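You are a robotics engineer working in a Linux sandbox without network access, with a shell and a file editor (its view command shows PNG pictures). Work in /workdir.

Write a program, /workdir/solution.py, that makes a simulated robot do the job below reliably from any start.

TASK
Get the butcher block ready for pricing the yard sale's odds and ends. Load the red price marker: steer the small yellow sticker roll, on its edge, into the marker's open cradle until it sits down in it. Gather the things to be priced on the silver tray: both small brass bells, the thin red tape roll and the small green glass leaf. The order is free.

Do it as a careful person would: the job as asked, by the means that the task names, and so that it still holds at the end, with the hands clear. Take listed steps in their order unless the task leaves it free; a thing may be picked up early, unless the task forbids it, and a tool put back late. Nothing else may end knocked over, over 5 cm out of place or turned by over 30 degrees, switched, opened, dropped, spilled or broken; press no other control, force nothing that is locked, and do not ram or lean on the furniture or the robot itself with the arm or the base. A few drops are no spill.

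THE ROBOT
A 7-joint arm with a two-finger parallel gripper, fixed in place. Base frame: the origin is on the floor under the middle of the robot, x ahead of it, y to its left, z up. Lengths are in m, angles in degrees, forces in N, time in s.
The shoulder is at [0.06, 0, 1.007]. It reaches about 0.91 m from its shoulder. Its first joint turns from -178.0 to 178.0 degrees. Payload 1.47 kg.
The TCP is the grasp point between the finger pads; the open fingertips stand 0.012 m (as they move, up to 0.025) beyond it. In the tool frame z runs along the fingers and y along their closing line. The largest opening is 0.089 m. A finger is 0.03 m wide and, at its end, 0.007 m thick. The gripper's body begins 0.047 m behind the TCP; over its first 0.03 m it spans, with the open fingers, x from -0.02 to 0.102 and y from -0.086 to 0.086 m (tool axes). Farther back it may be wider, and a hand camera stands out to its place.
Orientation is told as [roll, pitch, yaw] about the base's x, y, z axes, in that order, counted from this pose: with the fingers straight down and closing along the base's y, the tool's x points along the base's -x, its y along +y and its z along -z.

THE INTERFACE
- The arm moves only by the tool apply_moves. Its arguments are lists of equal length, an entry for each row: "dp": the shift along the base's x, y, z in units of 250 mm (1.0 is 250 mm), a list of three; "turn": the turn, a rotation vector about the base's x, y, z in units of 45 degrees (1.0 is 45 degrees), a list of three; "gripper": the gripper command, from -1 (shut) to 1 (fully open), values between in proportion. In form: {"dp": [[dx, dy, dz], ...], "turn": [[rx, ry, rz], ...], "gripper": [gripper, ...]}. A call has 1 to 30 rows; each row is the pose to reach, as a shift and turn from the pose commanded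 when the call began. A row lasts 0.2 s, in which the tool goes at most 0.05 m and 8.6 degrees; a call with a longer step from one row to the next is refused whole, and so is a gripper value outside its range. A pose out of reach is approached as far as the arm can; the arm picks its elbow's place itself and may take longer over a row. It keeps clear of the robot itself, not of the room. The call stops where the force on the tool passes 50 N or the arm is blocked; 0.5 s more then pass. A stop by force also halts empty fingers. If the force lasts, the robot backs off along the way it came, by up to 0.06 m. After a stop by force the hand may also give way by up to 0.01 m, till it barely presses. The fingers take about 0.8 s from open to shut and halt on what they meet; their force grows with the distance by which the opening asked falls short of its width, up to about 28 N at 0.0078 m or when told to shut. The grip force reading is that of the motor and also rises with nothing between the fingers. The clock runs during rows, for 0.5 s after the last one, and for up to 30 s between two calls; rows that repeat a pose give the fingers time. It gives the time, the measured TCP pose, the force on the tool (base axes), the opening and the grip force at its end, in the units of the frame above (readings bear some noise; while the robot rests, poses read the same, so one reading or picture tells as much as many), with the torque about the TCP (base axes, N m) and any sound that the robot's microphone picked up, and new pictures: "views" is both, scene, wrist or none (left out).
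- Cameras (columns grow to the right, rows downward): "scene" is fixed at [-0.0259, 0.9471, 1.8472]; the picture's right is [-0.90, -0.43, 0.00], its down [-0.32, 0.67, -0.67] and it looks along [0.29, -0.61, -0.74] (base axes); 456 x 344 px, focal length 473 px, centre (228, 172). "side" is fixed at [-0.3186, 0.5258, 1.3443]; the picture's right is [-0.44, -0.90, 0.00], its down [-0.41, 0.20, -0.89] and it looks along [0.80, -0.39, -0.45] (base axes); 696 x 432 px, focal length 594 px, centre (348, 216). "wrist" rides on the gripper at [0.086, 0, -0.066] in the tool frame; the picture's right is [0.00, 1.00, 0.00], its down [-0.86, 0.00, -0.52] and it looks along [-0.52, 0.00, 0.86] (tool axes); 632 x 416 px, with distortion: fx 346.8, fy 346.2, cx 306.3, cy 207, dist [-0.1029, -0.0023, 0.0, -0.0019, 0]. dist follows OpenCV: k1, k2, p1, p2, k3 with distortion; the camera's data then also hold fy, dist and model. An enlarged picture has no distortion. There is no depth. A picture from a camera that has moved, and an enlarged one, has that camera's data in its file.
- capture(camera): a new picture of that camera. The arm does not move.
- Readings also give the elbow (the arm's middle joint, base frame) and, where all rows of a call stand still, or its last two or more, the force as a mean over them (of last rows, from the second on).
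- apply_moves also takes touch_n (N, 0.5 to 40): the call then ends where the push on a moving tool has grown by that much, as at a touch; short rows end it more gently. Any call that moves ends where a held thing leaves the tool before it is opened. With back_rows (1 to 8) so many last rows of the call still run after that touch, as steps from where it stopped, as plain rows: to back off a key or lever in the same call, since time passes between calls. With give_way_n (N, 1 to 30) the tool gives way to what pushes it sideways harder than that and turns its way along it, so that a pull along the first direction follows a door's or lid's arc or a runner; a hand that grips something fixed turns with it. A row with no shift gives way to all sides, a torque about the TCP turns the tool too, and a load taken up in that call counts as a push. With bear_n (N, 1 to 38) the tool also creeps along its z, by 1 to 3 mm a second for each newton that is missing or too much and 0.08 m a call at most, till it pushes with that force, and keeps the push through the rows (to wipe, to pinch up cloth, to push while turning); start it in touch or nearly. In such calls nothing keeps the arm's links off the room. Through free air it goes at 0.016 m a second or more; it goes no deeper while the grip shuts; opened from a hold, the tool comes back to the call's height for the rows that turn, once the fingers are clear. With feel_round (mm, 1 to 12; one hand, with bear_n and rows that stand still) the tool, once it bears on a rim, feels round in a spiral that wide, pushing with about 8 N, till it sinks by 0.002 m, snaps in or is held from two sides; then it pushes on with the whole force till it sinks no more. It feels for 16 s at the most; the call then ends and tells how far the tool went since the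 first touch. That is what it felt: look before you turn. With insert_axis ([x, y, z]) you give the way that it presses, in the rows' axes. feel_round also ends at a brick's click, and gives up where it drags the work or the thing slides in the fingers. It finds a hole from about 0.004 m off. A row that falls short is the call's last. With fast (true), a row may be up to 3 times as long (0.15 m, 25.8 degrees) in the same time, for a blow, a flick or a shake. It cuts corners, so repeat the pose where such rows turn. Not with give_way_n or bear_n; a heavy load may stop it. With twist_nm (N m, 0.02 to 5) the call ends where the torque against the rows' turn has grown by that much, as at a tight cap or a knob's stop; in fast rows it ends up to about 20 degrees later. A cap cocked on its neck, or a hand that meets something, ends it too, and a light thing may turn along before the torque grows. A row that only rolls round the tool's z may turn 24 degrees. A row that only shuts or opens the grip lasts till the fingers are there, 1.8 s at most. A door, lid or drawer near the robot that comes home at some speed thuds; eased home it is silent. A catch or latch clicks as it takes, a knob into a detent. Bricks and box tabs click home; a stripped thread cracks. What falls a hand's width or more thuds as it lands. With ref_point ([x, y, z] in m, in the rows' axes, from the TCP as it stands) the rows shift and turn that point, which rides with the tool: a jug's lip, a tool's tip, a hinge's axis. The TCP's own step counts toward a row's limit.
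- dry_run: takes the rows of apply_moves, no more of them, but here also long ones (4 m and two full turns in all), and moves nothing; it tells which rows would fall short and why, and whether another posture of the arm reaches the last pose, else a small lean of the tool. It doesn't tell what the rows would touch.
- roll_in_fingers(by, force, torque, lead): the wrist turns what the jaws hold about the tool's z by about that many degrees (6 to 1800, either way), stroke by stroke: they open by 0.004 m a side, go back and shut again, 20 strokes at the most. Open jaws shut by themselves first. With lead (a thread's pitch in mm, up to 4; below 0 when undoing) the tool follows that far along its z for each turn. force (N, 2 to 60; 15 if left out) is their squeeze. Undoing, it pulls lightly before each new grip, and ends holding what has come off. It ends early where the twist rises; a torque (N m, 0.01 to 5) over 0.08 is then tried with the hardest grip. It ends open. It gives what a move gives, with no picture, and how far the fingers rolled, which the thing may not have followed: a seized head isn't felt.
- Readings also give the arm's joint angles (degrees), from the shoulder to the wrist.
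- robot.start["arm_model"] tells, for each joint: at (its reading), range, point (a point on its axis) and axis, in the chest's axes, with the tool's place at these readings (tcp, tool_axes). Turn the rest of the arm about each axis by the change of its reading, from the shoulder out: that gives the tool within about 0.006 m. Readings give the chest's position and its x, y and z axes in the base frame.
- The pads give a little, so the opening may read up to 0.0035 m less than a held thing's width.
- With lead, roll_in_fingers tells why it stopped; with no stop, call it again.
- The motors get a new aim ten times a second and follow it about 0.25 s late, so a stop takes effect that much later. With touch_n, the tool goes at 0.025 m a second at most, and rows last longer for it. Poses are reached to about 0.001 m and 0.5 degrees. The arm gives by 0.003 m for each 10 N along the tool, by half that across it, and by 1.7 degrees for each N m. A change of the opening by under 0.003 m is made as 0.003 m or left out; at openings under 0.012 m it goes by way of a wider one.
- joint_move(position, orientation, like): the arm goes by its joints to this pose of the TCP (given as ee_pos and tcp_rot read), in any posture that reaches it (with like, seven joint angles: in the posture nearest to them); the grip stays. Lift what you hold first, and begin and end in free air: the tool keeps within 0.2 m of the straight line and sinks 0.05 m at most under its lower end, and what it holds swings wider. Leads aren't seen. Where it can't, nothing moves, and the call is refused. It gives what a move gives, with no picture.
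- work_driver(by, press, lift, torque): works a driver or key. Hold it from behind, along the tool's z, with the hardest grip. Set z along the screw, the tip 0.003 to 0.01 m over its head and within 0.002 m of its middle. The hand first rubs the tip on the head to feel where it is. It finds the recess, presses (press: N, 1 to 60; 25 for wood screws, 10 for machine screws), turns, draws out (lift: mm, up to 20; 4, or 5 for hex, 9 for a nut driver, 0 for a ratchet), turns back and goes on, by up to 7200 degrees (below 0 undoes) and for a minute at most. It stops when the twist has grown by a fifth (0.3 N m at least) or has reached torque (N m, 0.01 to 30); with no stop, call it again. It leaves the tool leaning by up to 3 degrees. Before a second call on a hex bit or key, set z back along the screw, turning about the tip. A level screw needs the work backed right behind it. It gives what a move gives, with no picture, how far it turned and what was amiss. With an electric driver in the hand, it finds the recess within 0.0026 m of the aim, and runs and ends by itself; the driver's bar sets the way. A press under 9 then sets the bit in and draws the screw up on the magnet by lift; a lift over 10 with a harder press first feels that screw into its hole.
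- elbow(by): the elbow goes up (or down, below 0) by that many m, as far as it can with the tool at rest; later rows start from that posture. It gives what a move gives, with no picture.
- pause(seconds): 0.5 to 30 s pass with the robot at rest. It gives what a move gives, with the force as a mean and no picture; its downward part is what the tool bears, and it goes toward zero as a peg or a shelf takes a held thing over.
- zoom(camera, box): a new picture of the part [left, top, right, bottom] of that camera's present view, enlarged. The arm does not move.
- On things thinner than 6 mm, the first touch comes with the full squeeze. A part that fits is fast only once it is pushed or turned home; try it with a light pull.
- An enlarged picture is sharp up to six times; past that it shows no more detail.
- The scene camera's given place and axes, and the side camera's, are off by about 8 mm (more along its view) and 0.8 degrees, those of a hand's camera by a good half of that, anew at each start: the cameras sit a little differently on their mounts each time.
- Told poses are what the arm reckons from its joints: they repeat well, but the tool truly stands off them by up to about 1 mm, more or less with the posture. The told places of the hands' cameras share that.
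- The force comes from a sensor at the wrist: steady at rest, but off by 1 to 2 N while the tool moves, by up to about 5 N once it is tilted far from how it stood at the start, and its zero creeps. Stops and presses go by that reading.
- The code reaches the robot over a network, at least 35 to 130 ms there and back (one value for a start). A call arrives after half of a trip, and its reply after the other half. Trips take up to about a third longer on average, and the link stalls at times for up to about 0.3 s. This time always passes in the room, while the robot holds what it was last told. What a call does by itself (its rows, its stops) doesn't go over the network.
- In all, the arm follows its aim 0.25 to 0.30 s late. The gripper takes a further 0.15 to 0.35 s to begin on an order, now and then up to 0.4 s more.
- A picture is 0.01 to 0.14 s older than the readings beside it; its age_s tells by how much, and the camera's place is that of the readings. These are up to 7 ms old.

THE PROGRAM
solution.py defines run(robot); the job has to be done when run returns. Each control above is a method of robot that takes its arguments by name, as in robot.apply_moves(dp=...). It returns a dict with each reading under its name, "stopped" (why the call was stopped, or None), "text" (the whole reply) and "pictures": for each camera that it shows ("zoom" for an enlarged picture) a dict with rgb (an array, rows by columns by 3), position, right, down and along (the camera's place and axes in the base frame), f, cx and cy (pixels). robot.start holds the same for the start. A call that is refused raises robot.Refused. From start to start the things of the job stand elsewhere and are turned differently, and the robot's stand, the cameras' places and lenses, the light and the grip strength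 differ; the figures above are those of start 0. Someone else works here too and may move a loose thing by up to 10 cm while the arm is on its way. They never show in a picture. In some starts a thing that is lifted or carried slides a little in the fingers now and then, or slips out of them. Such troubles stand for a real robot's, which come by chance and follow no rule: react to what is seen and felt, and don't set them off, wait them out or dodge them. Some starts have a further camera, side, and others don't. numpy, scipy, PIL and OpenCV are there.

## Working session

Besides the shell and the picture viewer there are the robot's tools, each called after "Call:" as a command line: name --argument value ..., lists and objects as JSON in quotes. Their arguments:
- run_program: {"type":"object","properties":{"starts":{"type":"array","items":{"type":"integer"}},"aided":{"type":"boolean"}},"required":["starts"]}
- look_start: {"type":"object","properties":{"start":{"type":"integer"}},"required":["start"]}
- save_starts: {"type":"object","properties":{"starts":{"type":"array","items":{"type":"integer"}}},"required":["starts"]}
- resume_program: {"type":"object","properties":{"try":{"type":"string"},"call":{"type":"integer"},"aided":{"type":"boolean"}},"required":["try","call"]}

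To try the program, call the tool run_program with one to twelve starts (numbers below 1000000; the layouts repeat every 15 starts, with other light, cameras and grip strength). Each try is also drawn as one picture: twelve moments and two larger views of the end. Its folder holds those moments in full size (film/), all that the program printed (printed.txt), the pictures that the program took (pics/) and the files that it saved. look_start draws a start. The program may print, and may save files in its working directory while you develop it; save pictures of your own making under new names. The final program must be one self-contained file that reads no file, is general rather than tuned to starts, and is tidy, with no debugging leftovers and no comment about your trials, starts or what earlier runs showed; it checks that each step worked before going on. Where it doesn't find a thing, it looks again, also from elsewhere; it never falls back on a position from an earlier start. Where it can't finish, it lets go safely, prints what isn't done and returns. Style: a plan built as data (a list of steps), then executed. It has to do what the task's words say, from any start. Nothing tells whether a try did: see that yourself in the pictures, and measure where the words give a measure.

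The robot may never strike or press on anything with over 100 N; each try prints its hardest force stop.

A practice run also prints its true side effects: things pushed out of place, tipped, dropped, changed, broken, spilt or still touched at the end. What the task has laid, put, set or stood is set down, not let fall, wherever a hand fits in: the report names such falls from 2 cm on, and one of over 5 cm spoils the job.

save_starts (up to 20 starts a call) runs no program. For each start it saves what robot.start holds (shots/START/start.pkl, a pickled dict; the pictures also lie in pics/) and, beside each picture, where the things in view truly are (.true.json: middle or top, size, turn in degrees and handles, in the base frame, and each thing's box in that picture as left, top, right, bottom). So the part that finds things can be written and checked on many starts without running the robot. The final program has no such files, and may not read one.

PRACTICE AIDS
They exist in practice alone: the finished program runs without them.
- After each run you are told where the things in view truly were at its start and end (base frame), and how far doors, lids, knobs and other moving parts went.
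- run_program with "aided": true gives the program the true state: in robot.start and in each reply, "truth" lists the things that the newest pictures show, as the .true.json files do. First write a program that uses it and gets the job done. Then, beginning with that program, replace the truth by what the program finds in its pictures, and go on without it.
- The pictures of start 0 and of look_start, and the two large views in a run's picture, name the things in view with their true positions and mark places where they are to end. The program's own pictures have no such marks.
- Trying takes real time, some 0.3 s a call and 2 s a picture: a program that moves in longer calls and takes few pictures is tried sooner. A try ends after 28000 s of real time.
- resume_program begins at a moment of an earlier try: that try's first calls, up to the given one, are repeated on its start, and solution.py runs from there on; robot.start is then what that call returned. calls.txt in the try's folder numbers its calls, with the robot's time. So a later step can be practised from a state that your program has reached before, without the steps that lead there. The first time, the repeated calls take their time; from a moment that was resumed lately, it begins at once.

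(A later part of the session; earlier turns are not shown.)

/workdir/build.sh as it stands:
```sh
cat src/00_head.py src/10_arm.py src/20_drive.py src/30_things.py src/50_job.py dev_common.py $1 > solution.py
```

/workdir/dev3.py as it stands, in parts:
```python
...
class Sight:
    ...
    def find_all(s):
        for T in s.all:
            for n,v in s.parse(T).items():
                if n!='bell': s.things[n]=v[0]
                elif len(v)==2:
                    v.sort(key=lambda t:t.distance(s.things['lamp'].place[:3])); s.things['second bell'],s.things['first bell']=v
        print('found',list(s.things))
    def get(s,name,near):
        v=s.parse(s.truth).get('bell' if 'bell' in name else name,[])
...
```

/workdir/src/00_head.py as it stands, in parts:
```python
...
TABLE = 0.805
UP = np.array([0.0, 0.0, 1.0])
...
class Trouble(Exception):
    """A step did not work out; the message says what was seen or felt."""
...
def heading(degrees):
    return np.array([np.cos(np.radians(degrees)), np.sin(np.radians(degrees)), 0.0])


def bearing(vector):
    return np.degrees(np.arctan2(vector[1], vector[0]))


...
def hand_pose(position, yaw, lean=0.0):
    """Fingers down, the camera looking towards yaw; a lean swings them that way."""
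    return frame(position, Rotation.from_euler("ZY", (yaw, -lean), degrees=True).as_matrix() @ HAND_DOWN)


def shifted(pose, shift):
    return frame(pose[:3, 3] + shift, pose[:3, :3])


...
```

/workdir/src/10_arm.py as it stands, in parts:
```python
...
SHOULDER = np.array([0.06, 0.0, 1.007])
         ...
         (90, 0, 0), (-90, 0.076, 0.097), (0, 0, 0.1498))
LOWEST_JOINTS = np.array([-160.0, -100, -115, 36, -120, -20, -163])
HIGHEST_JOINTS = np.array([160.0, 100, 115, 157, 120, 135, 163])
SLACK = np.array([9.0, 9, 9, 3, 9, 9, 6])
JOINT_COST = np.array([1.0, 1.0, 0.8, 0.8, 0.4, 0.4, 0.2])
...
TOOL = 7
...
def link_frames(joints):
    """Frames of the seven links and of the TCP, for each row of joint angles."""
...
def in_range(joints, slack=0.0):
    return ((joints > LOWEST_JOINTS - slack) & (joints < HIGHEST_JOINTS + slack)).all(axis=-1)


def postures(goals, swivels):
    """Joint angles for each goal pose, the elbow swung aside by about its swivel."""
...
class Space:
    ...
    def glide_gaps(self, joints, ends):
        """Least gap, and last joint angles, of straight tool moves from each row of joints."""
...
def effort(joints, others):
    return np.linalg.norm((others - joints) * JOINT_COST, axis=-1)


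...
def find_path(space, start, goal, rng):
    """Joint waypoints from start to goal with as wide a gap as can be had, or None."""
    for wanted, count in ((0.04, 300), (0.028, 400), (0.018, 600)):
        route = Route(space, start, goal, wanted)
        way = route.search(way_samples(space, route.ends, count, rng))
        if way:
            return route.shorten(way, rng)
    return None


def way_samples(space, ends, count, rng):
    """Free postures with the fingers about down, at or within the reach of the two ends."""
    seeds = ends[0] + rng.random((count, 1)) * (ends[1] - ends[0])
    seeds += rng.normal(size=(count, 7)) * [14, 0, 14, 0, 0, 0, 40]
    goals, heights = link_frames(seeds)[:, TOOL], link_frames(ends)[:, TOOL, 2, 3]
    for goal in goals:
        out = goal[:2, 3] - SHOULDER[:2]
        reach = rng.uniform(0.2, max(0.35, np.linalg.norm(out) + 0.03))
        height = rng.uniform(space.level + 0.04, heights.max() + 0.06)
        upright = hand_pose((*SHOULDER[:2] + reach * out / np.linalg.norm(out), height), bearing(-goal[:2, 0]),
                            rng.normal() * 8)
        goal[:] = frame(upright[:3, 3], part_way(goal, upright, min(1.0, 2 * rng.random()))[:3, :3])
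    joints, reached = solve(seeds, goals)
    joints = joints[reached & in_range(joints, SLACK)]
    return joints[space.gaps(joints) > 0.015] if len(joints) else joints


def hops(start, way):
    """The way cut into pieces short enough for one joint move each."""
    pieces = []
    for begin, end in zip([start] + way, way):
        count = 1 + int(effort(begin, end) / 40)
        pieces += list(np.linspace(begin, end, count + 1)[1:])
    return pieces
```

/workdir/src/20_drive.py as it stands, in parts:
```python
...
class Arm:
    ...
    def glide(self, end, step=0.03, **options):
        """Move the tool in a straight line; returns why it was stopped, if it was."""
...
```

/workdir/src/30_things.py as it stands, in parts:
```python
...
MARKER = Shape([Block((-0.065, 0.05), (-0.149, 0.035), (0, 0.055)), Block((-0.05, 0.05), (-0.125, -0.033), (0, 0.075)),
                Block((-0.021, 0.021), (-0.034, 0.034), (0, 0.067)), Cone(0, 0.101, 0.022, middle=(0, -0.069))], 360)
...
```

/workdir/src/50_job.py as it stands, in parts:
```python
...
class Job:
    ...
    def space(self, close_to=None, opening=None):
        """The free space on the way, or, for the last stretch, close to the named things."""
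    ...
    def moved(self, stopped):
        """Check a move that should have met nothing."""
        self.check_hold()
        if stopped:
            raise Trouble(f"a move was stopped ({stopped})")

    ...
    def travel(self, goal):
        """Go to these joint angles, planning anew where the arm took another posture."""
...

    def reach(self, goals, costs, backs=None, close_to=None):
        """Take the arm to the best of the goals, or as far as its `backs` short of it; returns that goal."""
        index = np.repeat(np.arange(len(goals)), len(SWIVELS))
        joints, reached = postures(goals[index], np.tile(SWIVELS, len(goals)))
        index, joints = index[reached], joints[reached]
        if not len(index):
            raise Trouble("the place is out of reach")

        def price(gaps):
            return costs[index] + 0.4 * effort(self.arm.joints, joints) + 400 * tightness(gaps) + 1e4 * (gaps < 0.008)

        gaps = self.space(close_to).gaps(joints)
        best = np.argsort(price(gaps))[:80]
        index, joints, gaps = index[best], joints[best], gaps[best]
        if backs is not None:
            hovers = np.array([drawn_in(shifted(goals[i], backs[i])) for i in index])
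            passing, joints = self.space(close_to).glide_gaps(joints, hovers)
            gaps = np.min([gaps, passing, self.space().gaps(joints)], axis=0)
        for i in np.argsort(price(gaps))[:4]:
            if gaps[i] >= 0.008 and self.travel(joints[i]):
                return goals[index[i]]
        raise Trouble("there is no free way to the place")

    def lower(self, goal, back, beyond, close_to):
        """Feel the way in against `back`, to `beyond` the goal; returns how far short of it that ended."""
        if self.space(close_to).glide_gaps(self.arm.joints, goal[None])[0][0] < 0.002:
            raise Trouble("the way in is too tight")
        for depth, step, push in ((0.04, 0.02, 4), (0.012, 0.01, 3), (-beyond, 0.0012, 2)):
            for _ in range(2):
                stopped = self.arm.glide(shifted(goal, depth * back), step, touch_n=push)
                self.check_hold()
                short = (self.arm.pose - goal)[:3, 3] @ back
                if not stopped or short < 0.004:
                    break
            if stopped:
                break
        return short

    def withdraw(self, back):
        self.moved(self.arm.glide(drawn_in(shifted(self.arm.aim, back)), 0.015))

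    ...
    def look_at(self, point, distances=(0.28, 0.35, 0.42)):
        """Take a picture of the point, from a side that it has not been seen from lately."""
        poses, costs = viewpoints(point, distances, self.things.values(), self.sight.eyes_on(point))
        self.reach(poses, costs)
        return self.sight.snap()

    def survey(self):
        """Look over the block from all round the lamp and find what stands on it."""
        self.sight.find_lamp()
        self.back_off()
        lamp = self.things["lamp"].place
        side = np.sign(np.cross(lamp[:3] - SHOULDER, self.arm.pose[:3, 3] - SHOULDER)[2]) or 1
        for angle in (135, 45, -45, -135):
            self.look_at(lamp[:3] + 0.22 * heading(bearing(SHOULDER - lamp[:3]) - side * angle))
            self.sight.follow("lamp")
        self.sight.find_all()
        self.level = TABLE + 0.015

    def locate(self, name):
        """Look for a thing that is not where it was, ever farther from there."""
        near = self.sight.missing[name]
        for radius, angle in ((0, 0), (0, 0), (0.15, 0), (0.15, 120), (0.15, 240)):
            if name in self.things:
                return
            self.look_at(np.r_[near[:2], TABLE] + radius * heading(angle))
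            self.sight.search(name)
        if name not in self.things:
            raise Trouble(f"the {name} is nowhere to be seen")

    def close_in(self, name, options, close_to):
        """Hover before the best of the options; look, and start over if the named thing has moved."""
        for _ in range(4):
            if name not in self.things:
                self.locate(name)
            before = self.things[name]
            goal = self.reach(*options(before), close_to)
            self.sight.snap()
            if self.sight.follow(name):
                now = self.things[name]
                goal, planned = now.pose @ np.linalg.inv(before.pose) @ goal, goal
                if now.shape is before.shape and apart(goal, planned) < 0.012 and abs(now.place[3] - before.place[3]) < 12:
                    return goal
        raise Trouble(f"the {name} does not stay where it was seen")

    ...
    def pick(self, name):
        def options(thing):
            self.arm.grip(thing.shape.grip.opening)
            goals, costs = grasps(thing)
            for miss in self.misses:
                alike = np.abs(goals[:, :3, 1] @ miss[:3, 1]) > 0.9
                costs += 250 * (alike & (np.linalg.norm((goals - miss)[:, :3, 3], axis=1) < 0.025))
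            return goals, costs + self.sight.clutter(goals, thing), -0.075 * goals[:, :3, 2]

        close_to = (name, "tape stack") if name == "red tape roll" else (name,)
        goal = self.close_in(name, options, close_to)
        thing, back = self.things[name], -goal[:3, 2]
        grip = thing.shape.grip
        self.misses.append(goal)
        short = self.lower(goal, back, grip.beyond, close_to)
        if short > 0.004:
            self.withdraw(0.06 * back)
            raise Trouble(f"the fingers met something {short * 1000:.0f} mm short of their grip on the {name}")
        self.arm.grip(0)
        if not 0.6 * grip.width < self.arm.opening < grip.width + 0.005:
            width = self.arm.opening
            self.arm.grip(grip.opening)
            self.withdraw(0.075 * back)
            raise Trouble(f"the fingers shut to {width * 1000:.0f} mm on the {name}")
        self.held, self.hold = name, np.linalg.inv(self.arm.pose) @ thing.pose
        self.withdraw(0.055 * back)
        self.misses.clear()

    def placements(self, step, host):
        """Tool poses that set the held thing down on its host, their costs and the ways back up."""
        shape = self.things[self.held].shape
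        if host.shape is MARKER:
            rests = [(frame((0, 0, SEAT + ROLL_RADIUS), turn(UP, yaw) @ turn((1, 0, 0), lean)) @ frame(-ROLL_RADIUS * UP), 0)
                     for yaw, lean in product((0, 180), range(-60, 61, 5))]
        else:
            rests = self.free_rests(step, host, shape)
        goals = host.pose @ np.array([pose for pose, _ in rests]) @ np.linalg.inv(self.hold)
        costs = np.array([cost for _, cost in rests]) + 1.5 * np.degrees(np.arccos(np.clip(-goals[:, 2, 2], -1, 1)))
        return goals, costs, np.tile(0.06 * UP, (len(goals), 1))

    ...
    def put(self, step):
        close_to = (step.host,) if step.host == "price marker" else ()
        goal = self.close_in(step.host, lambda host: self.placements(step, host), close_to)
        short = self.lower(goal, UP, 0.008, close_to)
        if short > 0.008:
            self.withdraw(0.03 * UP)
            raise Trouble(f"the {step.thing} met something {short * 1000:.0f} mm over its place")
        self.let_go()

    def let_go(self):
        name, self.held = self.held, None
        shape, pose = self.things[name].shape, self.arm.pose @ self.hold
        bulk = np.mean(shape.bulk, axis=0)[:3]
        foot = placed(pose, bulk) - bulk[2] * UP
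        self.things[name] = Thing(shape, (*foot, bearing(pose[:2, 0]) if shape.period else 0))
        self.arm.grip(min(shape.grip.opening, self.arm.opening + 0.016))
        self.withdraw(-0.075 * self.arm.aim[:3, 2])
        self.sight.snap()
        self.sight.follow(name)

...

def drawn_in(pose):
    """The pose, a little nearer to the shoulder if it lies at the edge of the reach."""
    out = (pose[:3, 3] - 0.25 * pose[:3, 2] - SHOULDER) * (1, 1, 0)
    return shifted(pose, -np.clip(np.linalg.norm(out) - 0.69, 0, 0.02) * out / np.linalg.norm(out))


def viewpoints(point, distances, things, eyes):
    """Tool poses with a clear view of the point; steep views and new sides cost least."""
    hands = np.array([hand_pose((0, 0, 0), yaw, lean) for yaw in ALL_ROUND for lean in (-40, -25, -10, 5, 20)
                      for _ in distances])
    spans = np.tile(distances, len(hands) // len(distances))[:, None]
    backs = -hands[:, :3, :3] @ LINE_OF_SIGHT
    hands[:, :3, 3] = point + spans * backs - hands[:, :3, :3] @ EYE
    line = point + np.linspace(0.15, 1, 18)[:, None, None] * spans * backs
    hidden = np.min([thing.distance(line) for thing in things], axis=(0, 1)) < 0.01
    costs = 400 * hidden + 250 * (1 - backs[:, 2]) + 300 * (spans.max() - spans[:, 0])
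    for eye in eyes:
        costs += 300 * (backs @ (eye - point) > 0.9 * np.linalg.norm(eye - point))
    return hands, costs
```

```bash
cd /workdir && python3 - <<'E'
s=open('src/10_arm.py').read()
a=s.index('def way_samples'); b=s.index('def hops')
s=s[:a]+'''def way_samples(space, ends, count, rng):
    """Free postures to try: most with the fingers down and drawn in between the ends, some near an end."""
    def between(values, margin):
        return rng.uniform(min(values) - margin, max(values) + margin, count)

    tools = link_frames(ends)[:, TOOL, :3, 3]
    outs = (tools - SHOULDER)[:, :2]
    reaches = 0.16 + rng.random(count) ** 1.5 * (np.linalg.norm(outs, axis=1).max() - 0.12)
    heights = rng.uniform(space.level + 0.04, tools[:, 2].max() + 0.06, count)
    goals = [hand_pose((*(SHOULDER + reach * heading(aside))[:2], height), aside + 180, rng.normal() * 10)
             for aside, reach, height in zip(between(bearing(outs.T), 15), reaches, heights)]
    joints, reached = postures(goals, between([0, *-ends[:, 2]], 20))
    joints[:, 6] = between(ends[:, 6], 30)
    near = ends[rng.integers(2, size=count // 4)] + rng.normal(size=(count // 4, 7)) * 8 / JOINT_COST
    joints = rng.permutation(np.vstack([joints[reached], near]))
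    return joints[in_range(joints, SLACK) & (space.gaps(joints) > 0.015)]


'''+s[b:]
s=s.replace("[-160.0, -100, -115, 36, -120, -20, -163]","[-150.0, -95, -90, 36, -110, -20, -163]").replace("[160.0, 100, 115, 157, 120, 135, 163]","[150.0, 95, 90, 157, 110, 118, 163]")
s=s.replace("SLACK = np.array([9.0, 9, 9, 3, 9, 9, 6])","SLACK = np.array([15.0, 12, 25, 5, 20, 12, 6])")
s=s.replace("((0.04, 300), (0.028, 400), (0.018, 600))","((0.04, 400), (0.028, 600), (0.018, 1200))")
open('src/10_arm.py','w').write(s)
s=open('src/50_job.py').read()
s=s.replace("""    def reach(self, goals, costs, backs=None, close_to=None):
        \"\"\"Take the arm to the best of the goals, or as far as its `backs` short of it; returns that goal.\"\"\"
""","""    def reach(self, goals, costs, backs, close_to=None):
        \"\"\"Go to the best of the goals, shifted by its entry in backs; returns that goal and that shift.\"\"\"
""")
s=s.replace("""        if backs is not None:
            hovers = np.array([drawn_in(shifted(goals[i], backs[i])) for i in index])
            passing, joints = self.space(close_to).glide_gaps(joints, hovers)
            gaps = np.min([gaps, passing, self.space().gaps(joints)], axis=0)
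""","""        hovers = np.array([shifted(goals[i], backs[i]) for i in index])
        passing, joints = self.space(close_to).glide_gaps(joints, hovers)
        gaps = np.min([gaps, passing, self.space().gaps(joints)], axis=0)
""")
s=s.replace("return goals[index[i]]","return goals[index[i]], backs[index[i]]")
s=s.replace("""            raise Trouble("the way in is too tight")
""","""            raise Trouble("the way in is too tight")
        back = back / np.linalg.norm(back)
""")
s=s.replace("self.moved(self.arm.glide(drawn_in(shifted(self.arm.aim, back)), 0.015))","self.moved(self.arm.glide(shifted(self.arm.aim, back), 0.015))")
s=s.replace("        self.reach(poses, costs)\n","        self.reach(poses, costs, np.zeros((len(poses), 3)))\n")
s=s.replace("goal = self.reach(*options(before), close_to)","goal, back = self.reach(*options(before), close_to)").replace("                    return goal\n","                    return goal, back\n")
s=s.replace("-0.075 * goals[:, :3, 2]\n","drawn_in(goals, -0.075 * goals[:, :3, 2])\n")
s=s.replace("""        goal = self.close_in(name, options, close_to)
        thing, back = self.things[name], -goal[:3, 2]
""","""        goal, back = self.close_in(name, options, close_to)
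        thing = self.things[name]
""")
s=s.replace("self.withdraw(0.06 * back)","self.withdraw(0.7 * back)").replace("self.withdraw(0.075 * back)","self.withdraw(back)").replace("self.withdraw(0.055 * back)","self.withdraw(0.8 * back)")
s=s.replace("        return goals, costs, np.tile(0.06 * UP, (len(goals), 1))","        backs = np.tile(0.065 * UP, (len(goals), 1))\n        return goals, costs, backs if host.shape is MARKER else drawn_in(goals, backs)")
s=s.replace("goal = self.close_in(step.host,","goal, back = self.close_in(step.host,").replace("self.lower(goal, UP, 0.008","self.lower(goal, back, 0.008").replace("self.withdraw(0.03 * UP)","self.withdraw(0.6 * back)")
s=s.replace("self.let_go()","self.let_go(back)").replace("def let_go(self):","def let_go(self, back):").replace("self.withdraw(-0.075 * self.arm.aim[:3, 2])","self.withdraw(back)")
a=s.index('def drawn_in'); b=s.index('def viewpoints')
s=s[:a]+'''def drawn_in(goals, backs):
    """The ways back from the goals, slanted towards the shoulder for those at the edge of the reach."""
    out = (goals[:, :3, 3] + backs - 0.25 * goals[:, :3, 2] - SHOULDER) * (1, 1, 0)
    reach = np.linalg.norm(out, axis=1, keepdims=True)
    return backs - np.clip(reach - 0.68, 0, 0.02) * out / reach


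'''+s[b:]
open('src/50_job.py','w').write(s)
E
cat > allfake.sh <<'E'
(OMP_NUM_THREADS=1 python3 fake.py 0 1 2 3 4 5 6 7 > v/f1.txt 2>&1 &  OMP_NUM_THREADS=1 python3 fake.py 8 9 10 11 12 13 14 > v/f2.txt 2>&1; wait); cat v/f1.txt v/f2.txt | grep -v "^STEP\|^found\|^DONE" | sed 's/ *grasp.* \(.*\) yaw \(.*\) lean \([0-9]*\).*/\1 \2\/\3;/; s/  */ /g' | awk '{printf "%s ", $0} /robot time/{print ""}' | cut -c1-520
E
sh build.sh dev3.py; sh allfake.sh
```

```text
== start 0 roll 90/20; bell 75/0; bell 120/10; roll -120/0; suncatcher -150/0; robot time 209 calls 123 least lamp gap 0.018 cpu 41 
== start 1 roll -90/20; bell -165/15; bell -60/10; roll 60/0; suncatcher -150/0; robot time 204 calls 120 least lamp gap 0.018 cpu 36 
== start 2 roll -90/15; bell -165/15; bell 120/15; roll -120/0;  path [-12. -29. 0. 142. 0. 66. -72.] [ 4. -8. 46. 134. 7. 52. 30.] ends [0.027 0.049] -> None 2.8s suncatcher -150/0;  path [-33. 56. 47. 58. -38. 79. -24.] [ 96. 13. -55. 120. 13. 53. -11.] ends [0.04 0.046] -> None 3.7s robot time 217 calls 129 least lamp gap 0.018 cpu 48 
== start 3 roll 90/20; bell -135/5; bell 120/10; roll -135/0; suncatcher 30/2; robot time 205 calls 120 least lamp gap 0.019 cpu 33 
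== start 4 roll -90/20; bell -90/15; bell 150/15; roll -150/0; suncatcher -150/0; robot time 212 calls 125 least lamp gap 0.018 cpu 37 
== start 5 roll 90/20; bell 150/25; bell 120/10; roll -120/0; suncatcher -150/0; robot time 210 calls 123 least lamp gap 0.018 cpu 41 
== start 6  path [ -75. -5. -3. 102. 28. 112. -134.] [-25. 3. 67. 94. -26. 118. 142.] ends [0.05 0.05] -> None 2.6s  path [ -75. -5. -3. 102. 28. 112. -134.] [ 14. 1. 26. 94. -25. 117. 140.] ends [0.05 0.05] -> None 2.7s  path [ -75. -5. -3. 102. 28. 112. -134.] [-18. -15. 55. 106. -21. 105. 122.] ends [0.05 0.04] -> None 2.8s  path [ -75. -5. -3. 102. 28. 112. -134.] [-27. -1. 65. 107. -23. 105. 143.] ends [0.05 0.05] -> None 2.8s GAVE UP there is no free way to the place robot time 7 calls 6 least lamp gap 0.036 
== start 7 roll -90/20; bell -90/10; bell -60/10; roll 60/0; suncatcher -150/0; robot time 211 calls 124 least lamp gap 0.018 cpu 38 
== start 8 roll -90/15; bell -105/10;  path [ 36. 62. 19. 34. -21. 94. -29.] [ 94. 23. -54. 111. 33. 52. 114.] ends [0.039 0.041] -> None 4.5s bell -60/15; roll 60/0; suncatcher -150/0; robot time 213 calls 126 least lamp gap 0.018 cpu 49 
== start 9 roll -90/20; bell -30/25; bell 150/15; roll -120/0; suncatcher -150/0; robot time 205 calls 120 least lamp gap 0.018 cpu 33 
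== start 10 roll 90/15; bell 60/10; bell -60/15; roll 60/0; suncatcher -150/0; robot time 213 calls 126 least lamp gap 0.018 cpu 49 
== start 11 roll -90/20; bell -120/0; bell 150/10; roll -135/0; suncatcher -150/4; robot time 206 calls 121 least lamp gap 0.018 cpu 42 
== start 12 roll -90/15; bell 180/10; bell -60/15; roll 60/0;  path [ 6. 3. 54. 126. -3. 52. 32.] [-32. 55. 47. 56. -37. 81. -24.] ends [0.062 0.081] -> None 6.8s suncatcher 30/0; robot time 207 calls 122 least lamp gap 0.018 cpu 52 
== start 13 roll 90/20; bell -165/5; bell -60/10; roll 45/0; suncatcher -150/2; robot time 198 calls 115 least lamp gap 0.018 cpu 41 
== start 14 roll 90/20; bell 165/35; bell 120/10; roll 45/0; suncatcher -150/2; robot time 207 calls 121 least lamp gap 0.019 cpu 35 
```

```bash
cd /workdir && python3 - <<'E'
s=open('src/50_job.py').read()
a=s.index('        for angle in (135, 45, -45, -135):'); b=s.index('    def locate')
s=s[:a]+'''        for angle in (135, 45, -45, -135):
            try:
                self.look_at(lamp[:3] + 0.22 * heading(bearing(SHOULDER - lamp[:3]) - side * angle))
            except Trouble as trouble:
                print(f"survey: {trouble}")
            self.sight.find_all()
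            if self.things.keys() >= {"carton", "tape stack", "price marker"}:
                self.level = TABLE + 0.015

'''+s[b:]
s=s.replace("""        for i in np.argsort(price(gaps))[:4]:
            if gaps[i] >= 0.008 and self.travel(joints[i]):
                return goals[index[i]], backs[index[i]]
""","""        prices = price(gaps)
        for _ in range(5):
            i = prices.argmin()
            if gaps[i] >= 0.008 and self.travel(joints[i]):
                return goals[index[i]], backs[index[i]]
            prices += 200 * (effort(joints[i], joints) < 30)
""")
open('src/50_job.py','w').write(s)
s=open('dev3.py').read()
s=s.replace("        print('found',list(s.things))\n","")
open('dev3.py','w').write(s)
s=open('dev_common.py').read(); print(s)
E
sh build.sh dev3.py; OMP_NUM_THREADS=1 python3 fake.py 6 | grep -v "^STEP\|^DONE"
```

```text
import pickle,time
np.set_printoptions(precision=4,suppress=True,linewidth=200)
class Spy:
    def __init__(s,robot):
        s._r=robot; s.start=robot.start; s.Refused=robot.Refused; s.log=[('start',{},robot.start)]; s.t=time.time()
    def __getattr__(s,n):
        f=getattr(s._r,n)
        def g(**k):
            try: r=f(**k)
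            except s.Refused as e:
                print('   REFUSED',n,e,k); s.log.append(('refused',k,{})); raise
            s.log.append((n,k,r))
            if 'ee_pos' in r:
                x=''
                if n=='joint_move': x='dev %.1f'%np.linalg.norm(np.array(r['joint angles'])-k['like'])
                extra=[l for l in r['text'].split('\n') if l.split(':')[0] not in ('t','ee_pos','tcp_rot','force','ft_torque','opening','grasp_force','joint angles','elbow','chest position','chest axes','truth') and not l.startswith('joints allow')]
                print('   #%d %s t%.1f'%(len(s.log)-1,n[:5],r['t']),r['ee_pos'],r['tcp_rot'],'F',r['force'],'w',r['opening'],r['grasp_force'],[round(a) for a in r['joint angles']],x,r['stopped'] or '',' | '.join(extra)[:200])
            return r
        return g
    def save(s):
        import copy
        out=[]
        for n,k,r in s.log:
            out.append((n,k,r))
        pickle.dump(out,open('log.pkl','wb')); print('real time %.0f'%(time.time()-s.t))
def run(robot):
    spy=Spy(robot)
    try: work(spy)
    finally: spy.save()

== start 6
    path [ -75.   -5.   -3.  102.   28.  112. -134.] [-18. -15.  55. 106. -21. 105. 122.] ends [0.091 0.04 ] -> None 3.9s
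    grasp price sticker roll yaw -180 lean 25 [  1.   3.   0. 145.  -3.   8.   4.]
    path [ -5. -15.  22. 139.  -3.  31.  19.] [-53.  59.  49.  57. -37.  65. -14.] ends [0.04 0.04] -> None 3.9s
    path [ -5. -15.  22. 139.  -3.  31.  19.] [-56.  60.  50.  58. -31.  61. 147.] ends [0.04  0.053] -> None 2.6s
    path [ -5. -15.  22. 139.  -3.  31.  19.] [-53.  59.  49.  57. -37.  65. -14.] ends [0.04 0.04] -> None 2.5s
    path [ -5. -15.  22. 139.  -3.  31.  19.] [-56.  60.  50.  58. -31.  61. 147.] ends [0.04  0.053] -> None 2.4s
    path [ -5. -15.  22. 139.  -3.  31.  19.] [-51.  47.  26.  74.   6.  43. -54.] ends [0.04  0.014] -> None 2.4s
first bell: there is no free way to the place
    path [ -5. -15.  22. 139.  -3.  31.  19.] [-53.  59.  49.  57. -37.  65. -14.] ends [0.04 0.04] -> None 3.3s
    path [ -5. -15.  22. 139.  -3.  31.  19.] [-56.  60.  50.  58. -31.  61. 147.] ends [0.04  0.053] -> None 2.2s
    path [ -5. -15.  22. 139.  -3.  31.  19.] [-53.  59.  49.  57. -37.  65. -14.] ends [0.04 0.04] -> None 3.5s
    path [ -5. -15.  22. 139.  -3.  31.  19.] [-56.  60.  50.  58. -31.  61. 147.] ends [0.04  0.053] -> None 2.8s
    path [ -5. -15.  22. 139.  -3.  31.  19.] [-51.  47.  26.  74.   6.  43. -54.] ends [0.04  0.014] -> None 2.7s
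first bell: there is no free way to the place
    path [ -5. -15.  22. 139.  -3.  31.  19.] [-53.  59.  49.  57. -37.  65. -14.] ends [0.04 0.04] -> None 2.6s
    path [ -5. -15.  22. 139.  -3.  31.  19.] [-56.  60.  50.  58. -31.  61. 147.] ends [0.04  0.053] -> None 2.6s
    path [ -5. -15.  22. 139.  -3.  31.  19.] [-53.  59.  49.  57. -37.  65. -14.] ends [0.04 0.04] -> None 2.8s
    path [ -5. -15.  22. 139.  -3.  31.  19.] [-56.  60.  50.  58. -31.  61. 147.] ends [0.04  0.053] -> None 2.9s
    path [ -5. -15.  22. 139.  -3.  31.  19.] [-51.  47.  26.  74.   6.  43. -54.] ends [0.04  0.014] -> None 3.1s
first bell: there is no free way to the place
    path [ -5. -15.  22. 139.  -3.  31.  19.] [-53.  59.  49.  57. -37.  65. -14.] ends [0.04 0.04] -> None 3.0s
    path [ -5. -15.  22. 139.  -3.  31.  19.] [-56.  60.  50.  58. -31.  61. 147.] ends [0.04  0.053] -> None 2.9s
    path [ -5. -15.  22. 139.  -3.  31.  19.] [-53.  59.  49.  57. -37.  65. -14.] ends [0.04 0.04] -> None 2.8s
    path [ -5. -15.  22. 139.  -3.  31.  19.] [-56.  60.  50.  58. -31.  61. 147.] ends [0.04  0.053] -> None 2.9s
    path [ -5. -15.  22. 139.  -3.  31.  19.] [-51.  47.  26.  74.   6.  43. -54.] ends [0.04  0.014] -> None 3.2s
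first bell: there is no free way to the place
NOT DONE first bell
    grasp small brass bell yaw 30 lean 10 [-38.   4.  -0. 138.  16.  35.  99.]
    path [-39.  -3.  -1. 136.  13.  45. 101.] [  35.   52.  -49.   69.   26.   65. -127.] ends [0.035 0.021] -> None 2.3s
    path [-39.  -3.  -1. 136.  13.  45. 101.] [  35.   52.  -49.   69.   26.   65. -127.] ends [0.035 0.021] -> None 2.3s
    path [-39.  -3.  -1. 136.  13.  45. 101.] [  35.   52.  -49.   69.   26.   65. -127.] ends [0.035 0.021] -> None 2.4s
    path [-39.  -3.  -1. 136.  13.  45. 101.] [  35.   52.  -49.   69.   26.   65. -127.] ends [0.035 0.021] -> None 2.3s
    path [-39.  -3.  -1. 136.  13.  45. 101.] [  35.   52.  -49.   69.   26.   65. -127.] ends [0.035 0.021] -> None 2.3s
second bell: there is no free way to the place
    path [-39.  -3.  -1. 136.  13.  45. 101.] [  35.   52.  -49.   69.   26.   65. -127.] ends [0.035 0.021] -> None 2.4s
    path [-39.  -3.  -1. 136.  13.  45. 101.] [  35.   52.  -49.   69.   26.   65. -127.] ends [0.035 0.021] -> None 2.4s
    path [-39.  -3.  -1. 136.  13.  45. 101.] [  35.   52.  -49.   69.   26.   65. -127.] ends [0.035 0.021] -> None 2.3s
    path [-39.  -3.  -1. 136.  13.  45. 101.] [  35.   52.  -49.   69.   26.   65. -127.] ends [0.035 0.021] -> None 2.4s
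    path [-39.  -3.  -1. 136.  13.  45. 101.] [  35.   52.  -49.   69.   26.   65. -127.] ends [0.035 0.021] -> None 2.2s
second bell: there is no free way to the place
    path [-39.  -3.  -1. 136.  13.  45. 101.] [  35.   52.  -49.   69.   26.   65. -127.] ends [0.035 0.021] -> None 2.9s
    path [-39.  -3.  -1. 136.  13.  45. 101.] [  35.   52.  -49.   69.   26.   65. -127.] ends [0.035 0.021] -> None 2.2s
    grasp electrical tape roll yaw -45 lean 0 [  36.  -38.  -19.  157.  -13.   60. -107.]
    path [  37.  -41.  -17.  149.  -11.   71. -107.] [ 43.  44. -49.  79.  34.  72. 112.] ends [0.025 0.038] -> None 1.6s
    path [  37.  -41.  -17.  149.  -11.   71. -107.] [  31.   56.  -47.   55.   38.   81. -126.] ends [0.025 0.023] -> None 1.7s
    path [  37.  -41.  -17.  149.  -11.   71. -107.] [ 43.  44. -49.  79.  34.  72. 112.] ends [0.025 0.038] -> None 1.2s
    path [  37.  -41.  -17.  149.  -11.   71. -107.] [  31.   56.  -47.   55.   38.   81. -126.] ends [0.025 0.023] -> None 1.3s
    path [  37.  -41.  -17.  149.  -11.   71. -107.] [ 43.  44. -49.  79.  34.  72. 112.] ends [0.025 0.038] -> None 1.6s
red tape roll: there is no free way to the place
    path [  37.  -41.  -17.  149.  -11.   71. -107.] [ 43.  44. -49.  79.  34.  72. 112.] ends [0.025 0.038] -> None 1.2s
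    path [  37.  -41.  -17.  149.  -11.   71. -107.] [  31.   56.  -47.   55.   38.   81. -126.] ends [0.025 0.023] -> None 2.0s
    path [  37.  -41.  -17.  149.  -11.   71. -107.] [ 43.  44. -49.  79.  34.  72. 112.] ends [0.025 0.038] -> None 1.5s
    path [  37.  -41.  -17.  149.  -11.   71. -107.] [  31.   56.  -47.   55.   38.   81. -126.] ends [0.025 0.023] -> None 1.4s
    path [  37.  -41.  -17.  149.  -11.   71. -107.] [ 43.  44. -49.  79.  34.  72. 112.] ends [0.025 0.038] -> None 1.6s
red tape roll: there is no free way to the place
    path [  37.  -41.  -17.  149.  -11.   71. -107.] [ 43.  44. -49.  79.  34.  72. 112.] ends [0.025 0.038] -> None 1.6s
    path [  37.  -41.  -17.  149.  -11.   71. -107.] [  31.   56.  -47.   55.   38.   81. -126.] ends [0.025 0.023] -> None 1.7s
    path [  37.  -41.  -17.  149.  -11.   71. -107.] [ 43.  44. -49.  79.  34.  72. 112.] ends [0.025 0.038] -> None 1.6s
    path [  37.  -41.  -17.  149.  -11.   71. -107.] [  31.   56.  -47.   55.   38.   81. -126.] ends [0.025 0.023] -> None 1.4s
    path [  37.  -41.  -17.  149.  -11.   71. -107.] [ 43.  44. -49.  79.  34.  72. 112.] ends [0.025 0.038] -> None 1.5s
red tape roll: there is no free way to the place
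    path [  37.  -41.  -17.  149.  -11.   71. -107.] [ 43.  44. -49.  79.  34.  72. 112.] ends [0.025 0.038] -> None 1.4s
    path [  37.  -41.  -17.  149.  -11.   71. -107.] [  31.   56.  -47.   55.   38.   81. -126.] ends [0.025 0.023] -> None 1.4s
    path [  37.  -41.  -17.  149.  -11.   71. -107.] [ 43.  44. -49.  79.  34.  72. 112.] ends [0.025 0.038] -> None 1.4s
    path [  37.  -41.  -17.  149.  -11.   71. -107.] [  31.   56.  -47.   55.   38.   81. -126.] ends [0.025 0.023] -> None 1.3s
    path [  37.  -41.  -17.  149.  -11.   71. -107.] [ 43.  44. -49.  79.  34.  72. 112.] ends [0.025 0.038] -> None 1.6s
red tape roll: there is no free way to the place
NOT DONE red tape roll
robot time 108 calls 67 least lamp gap 0.018 cpu 147
```

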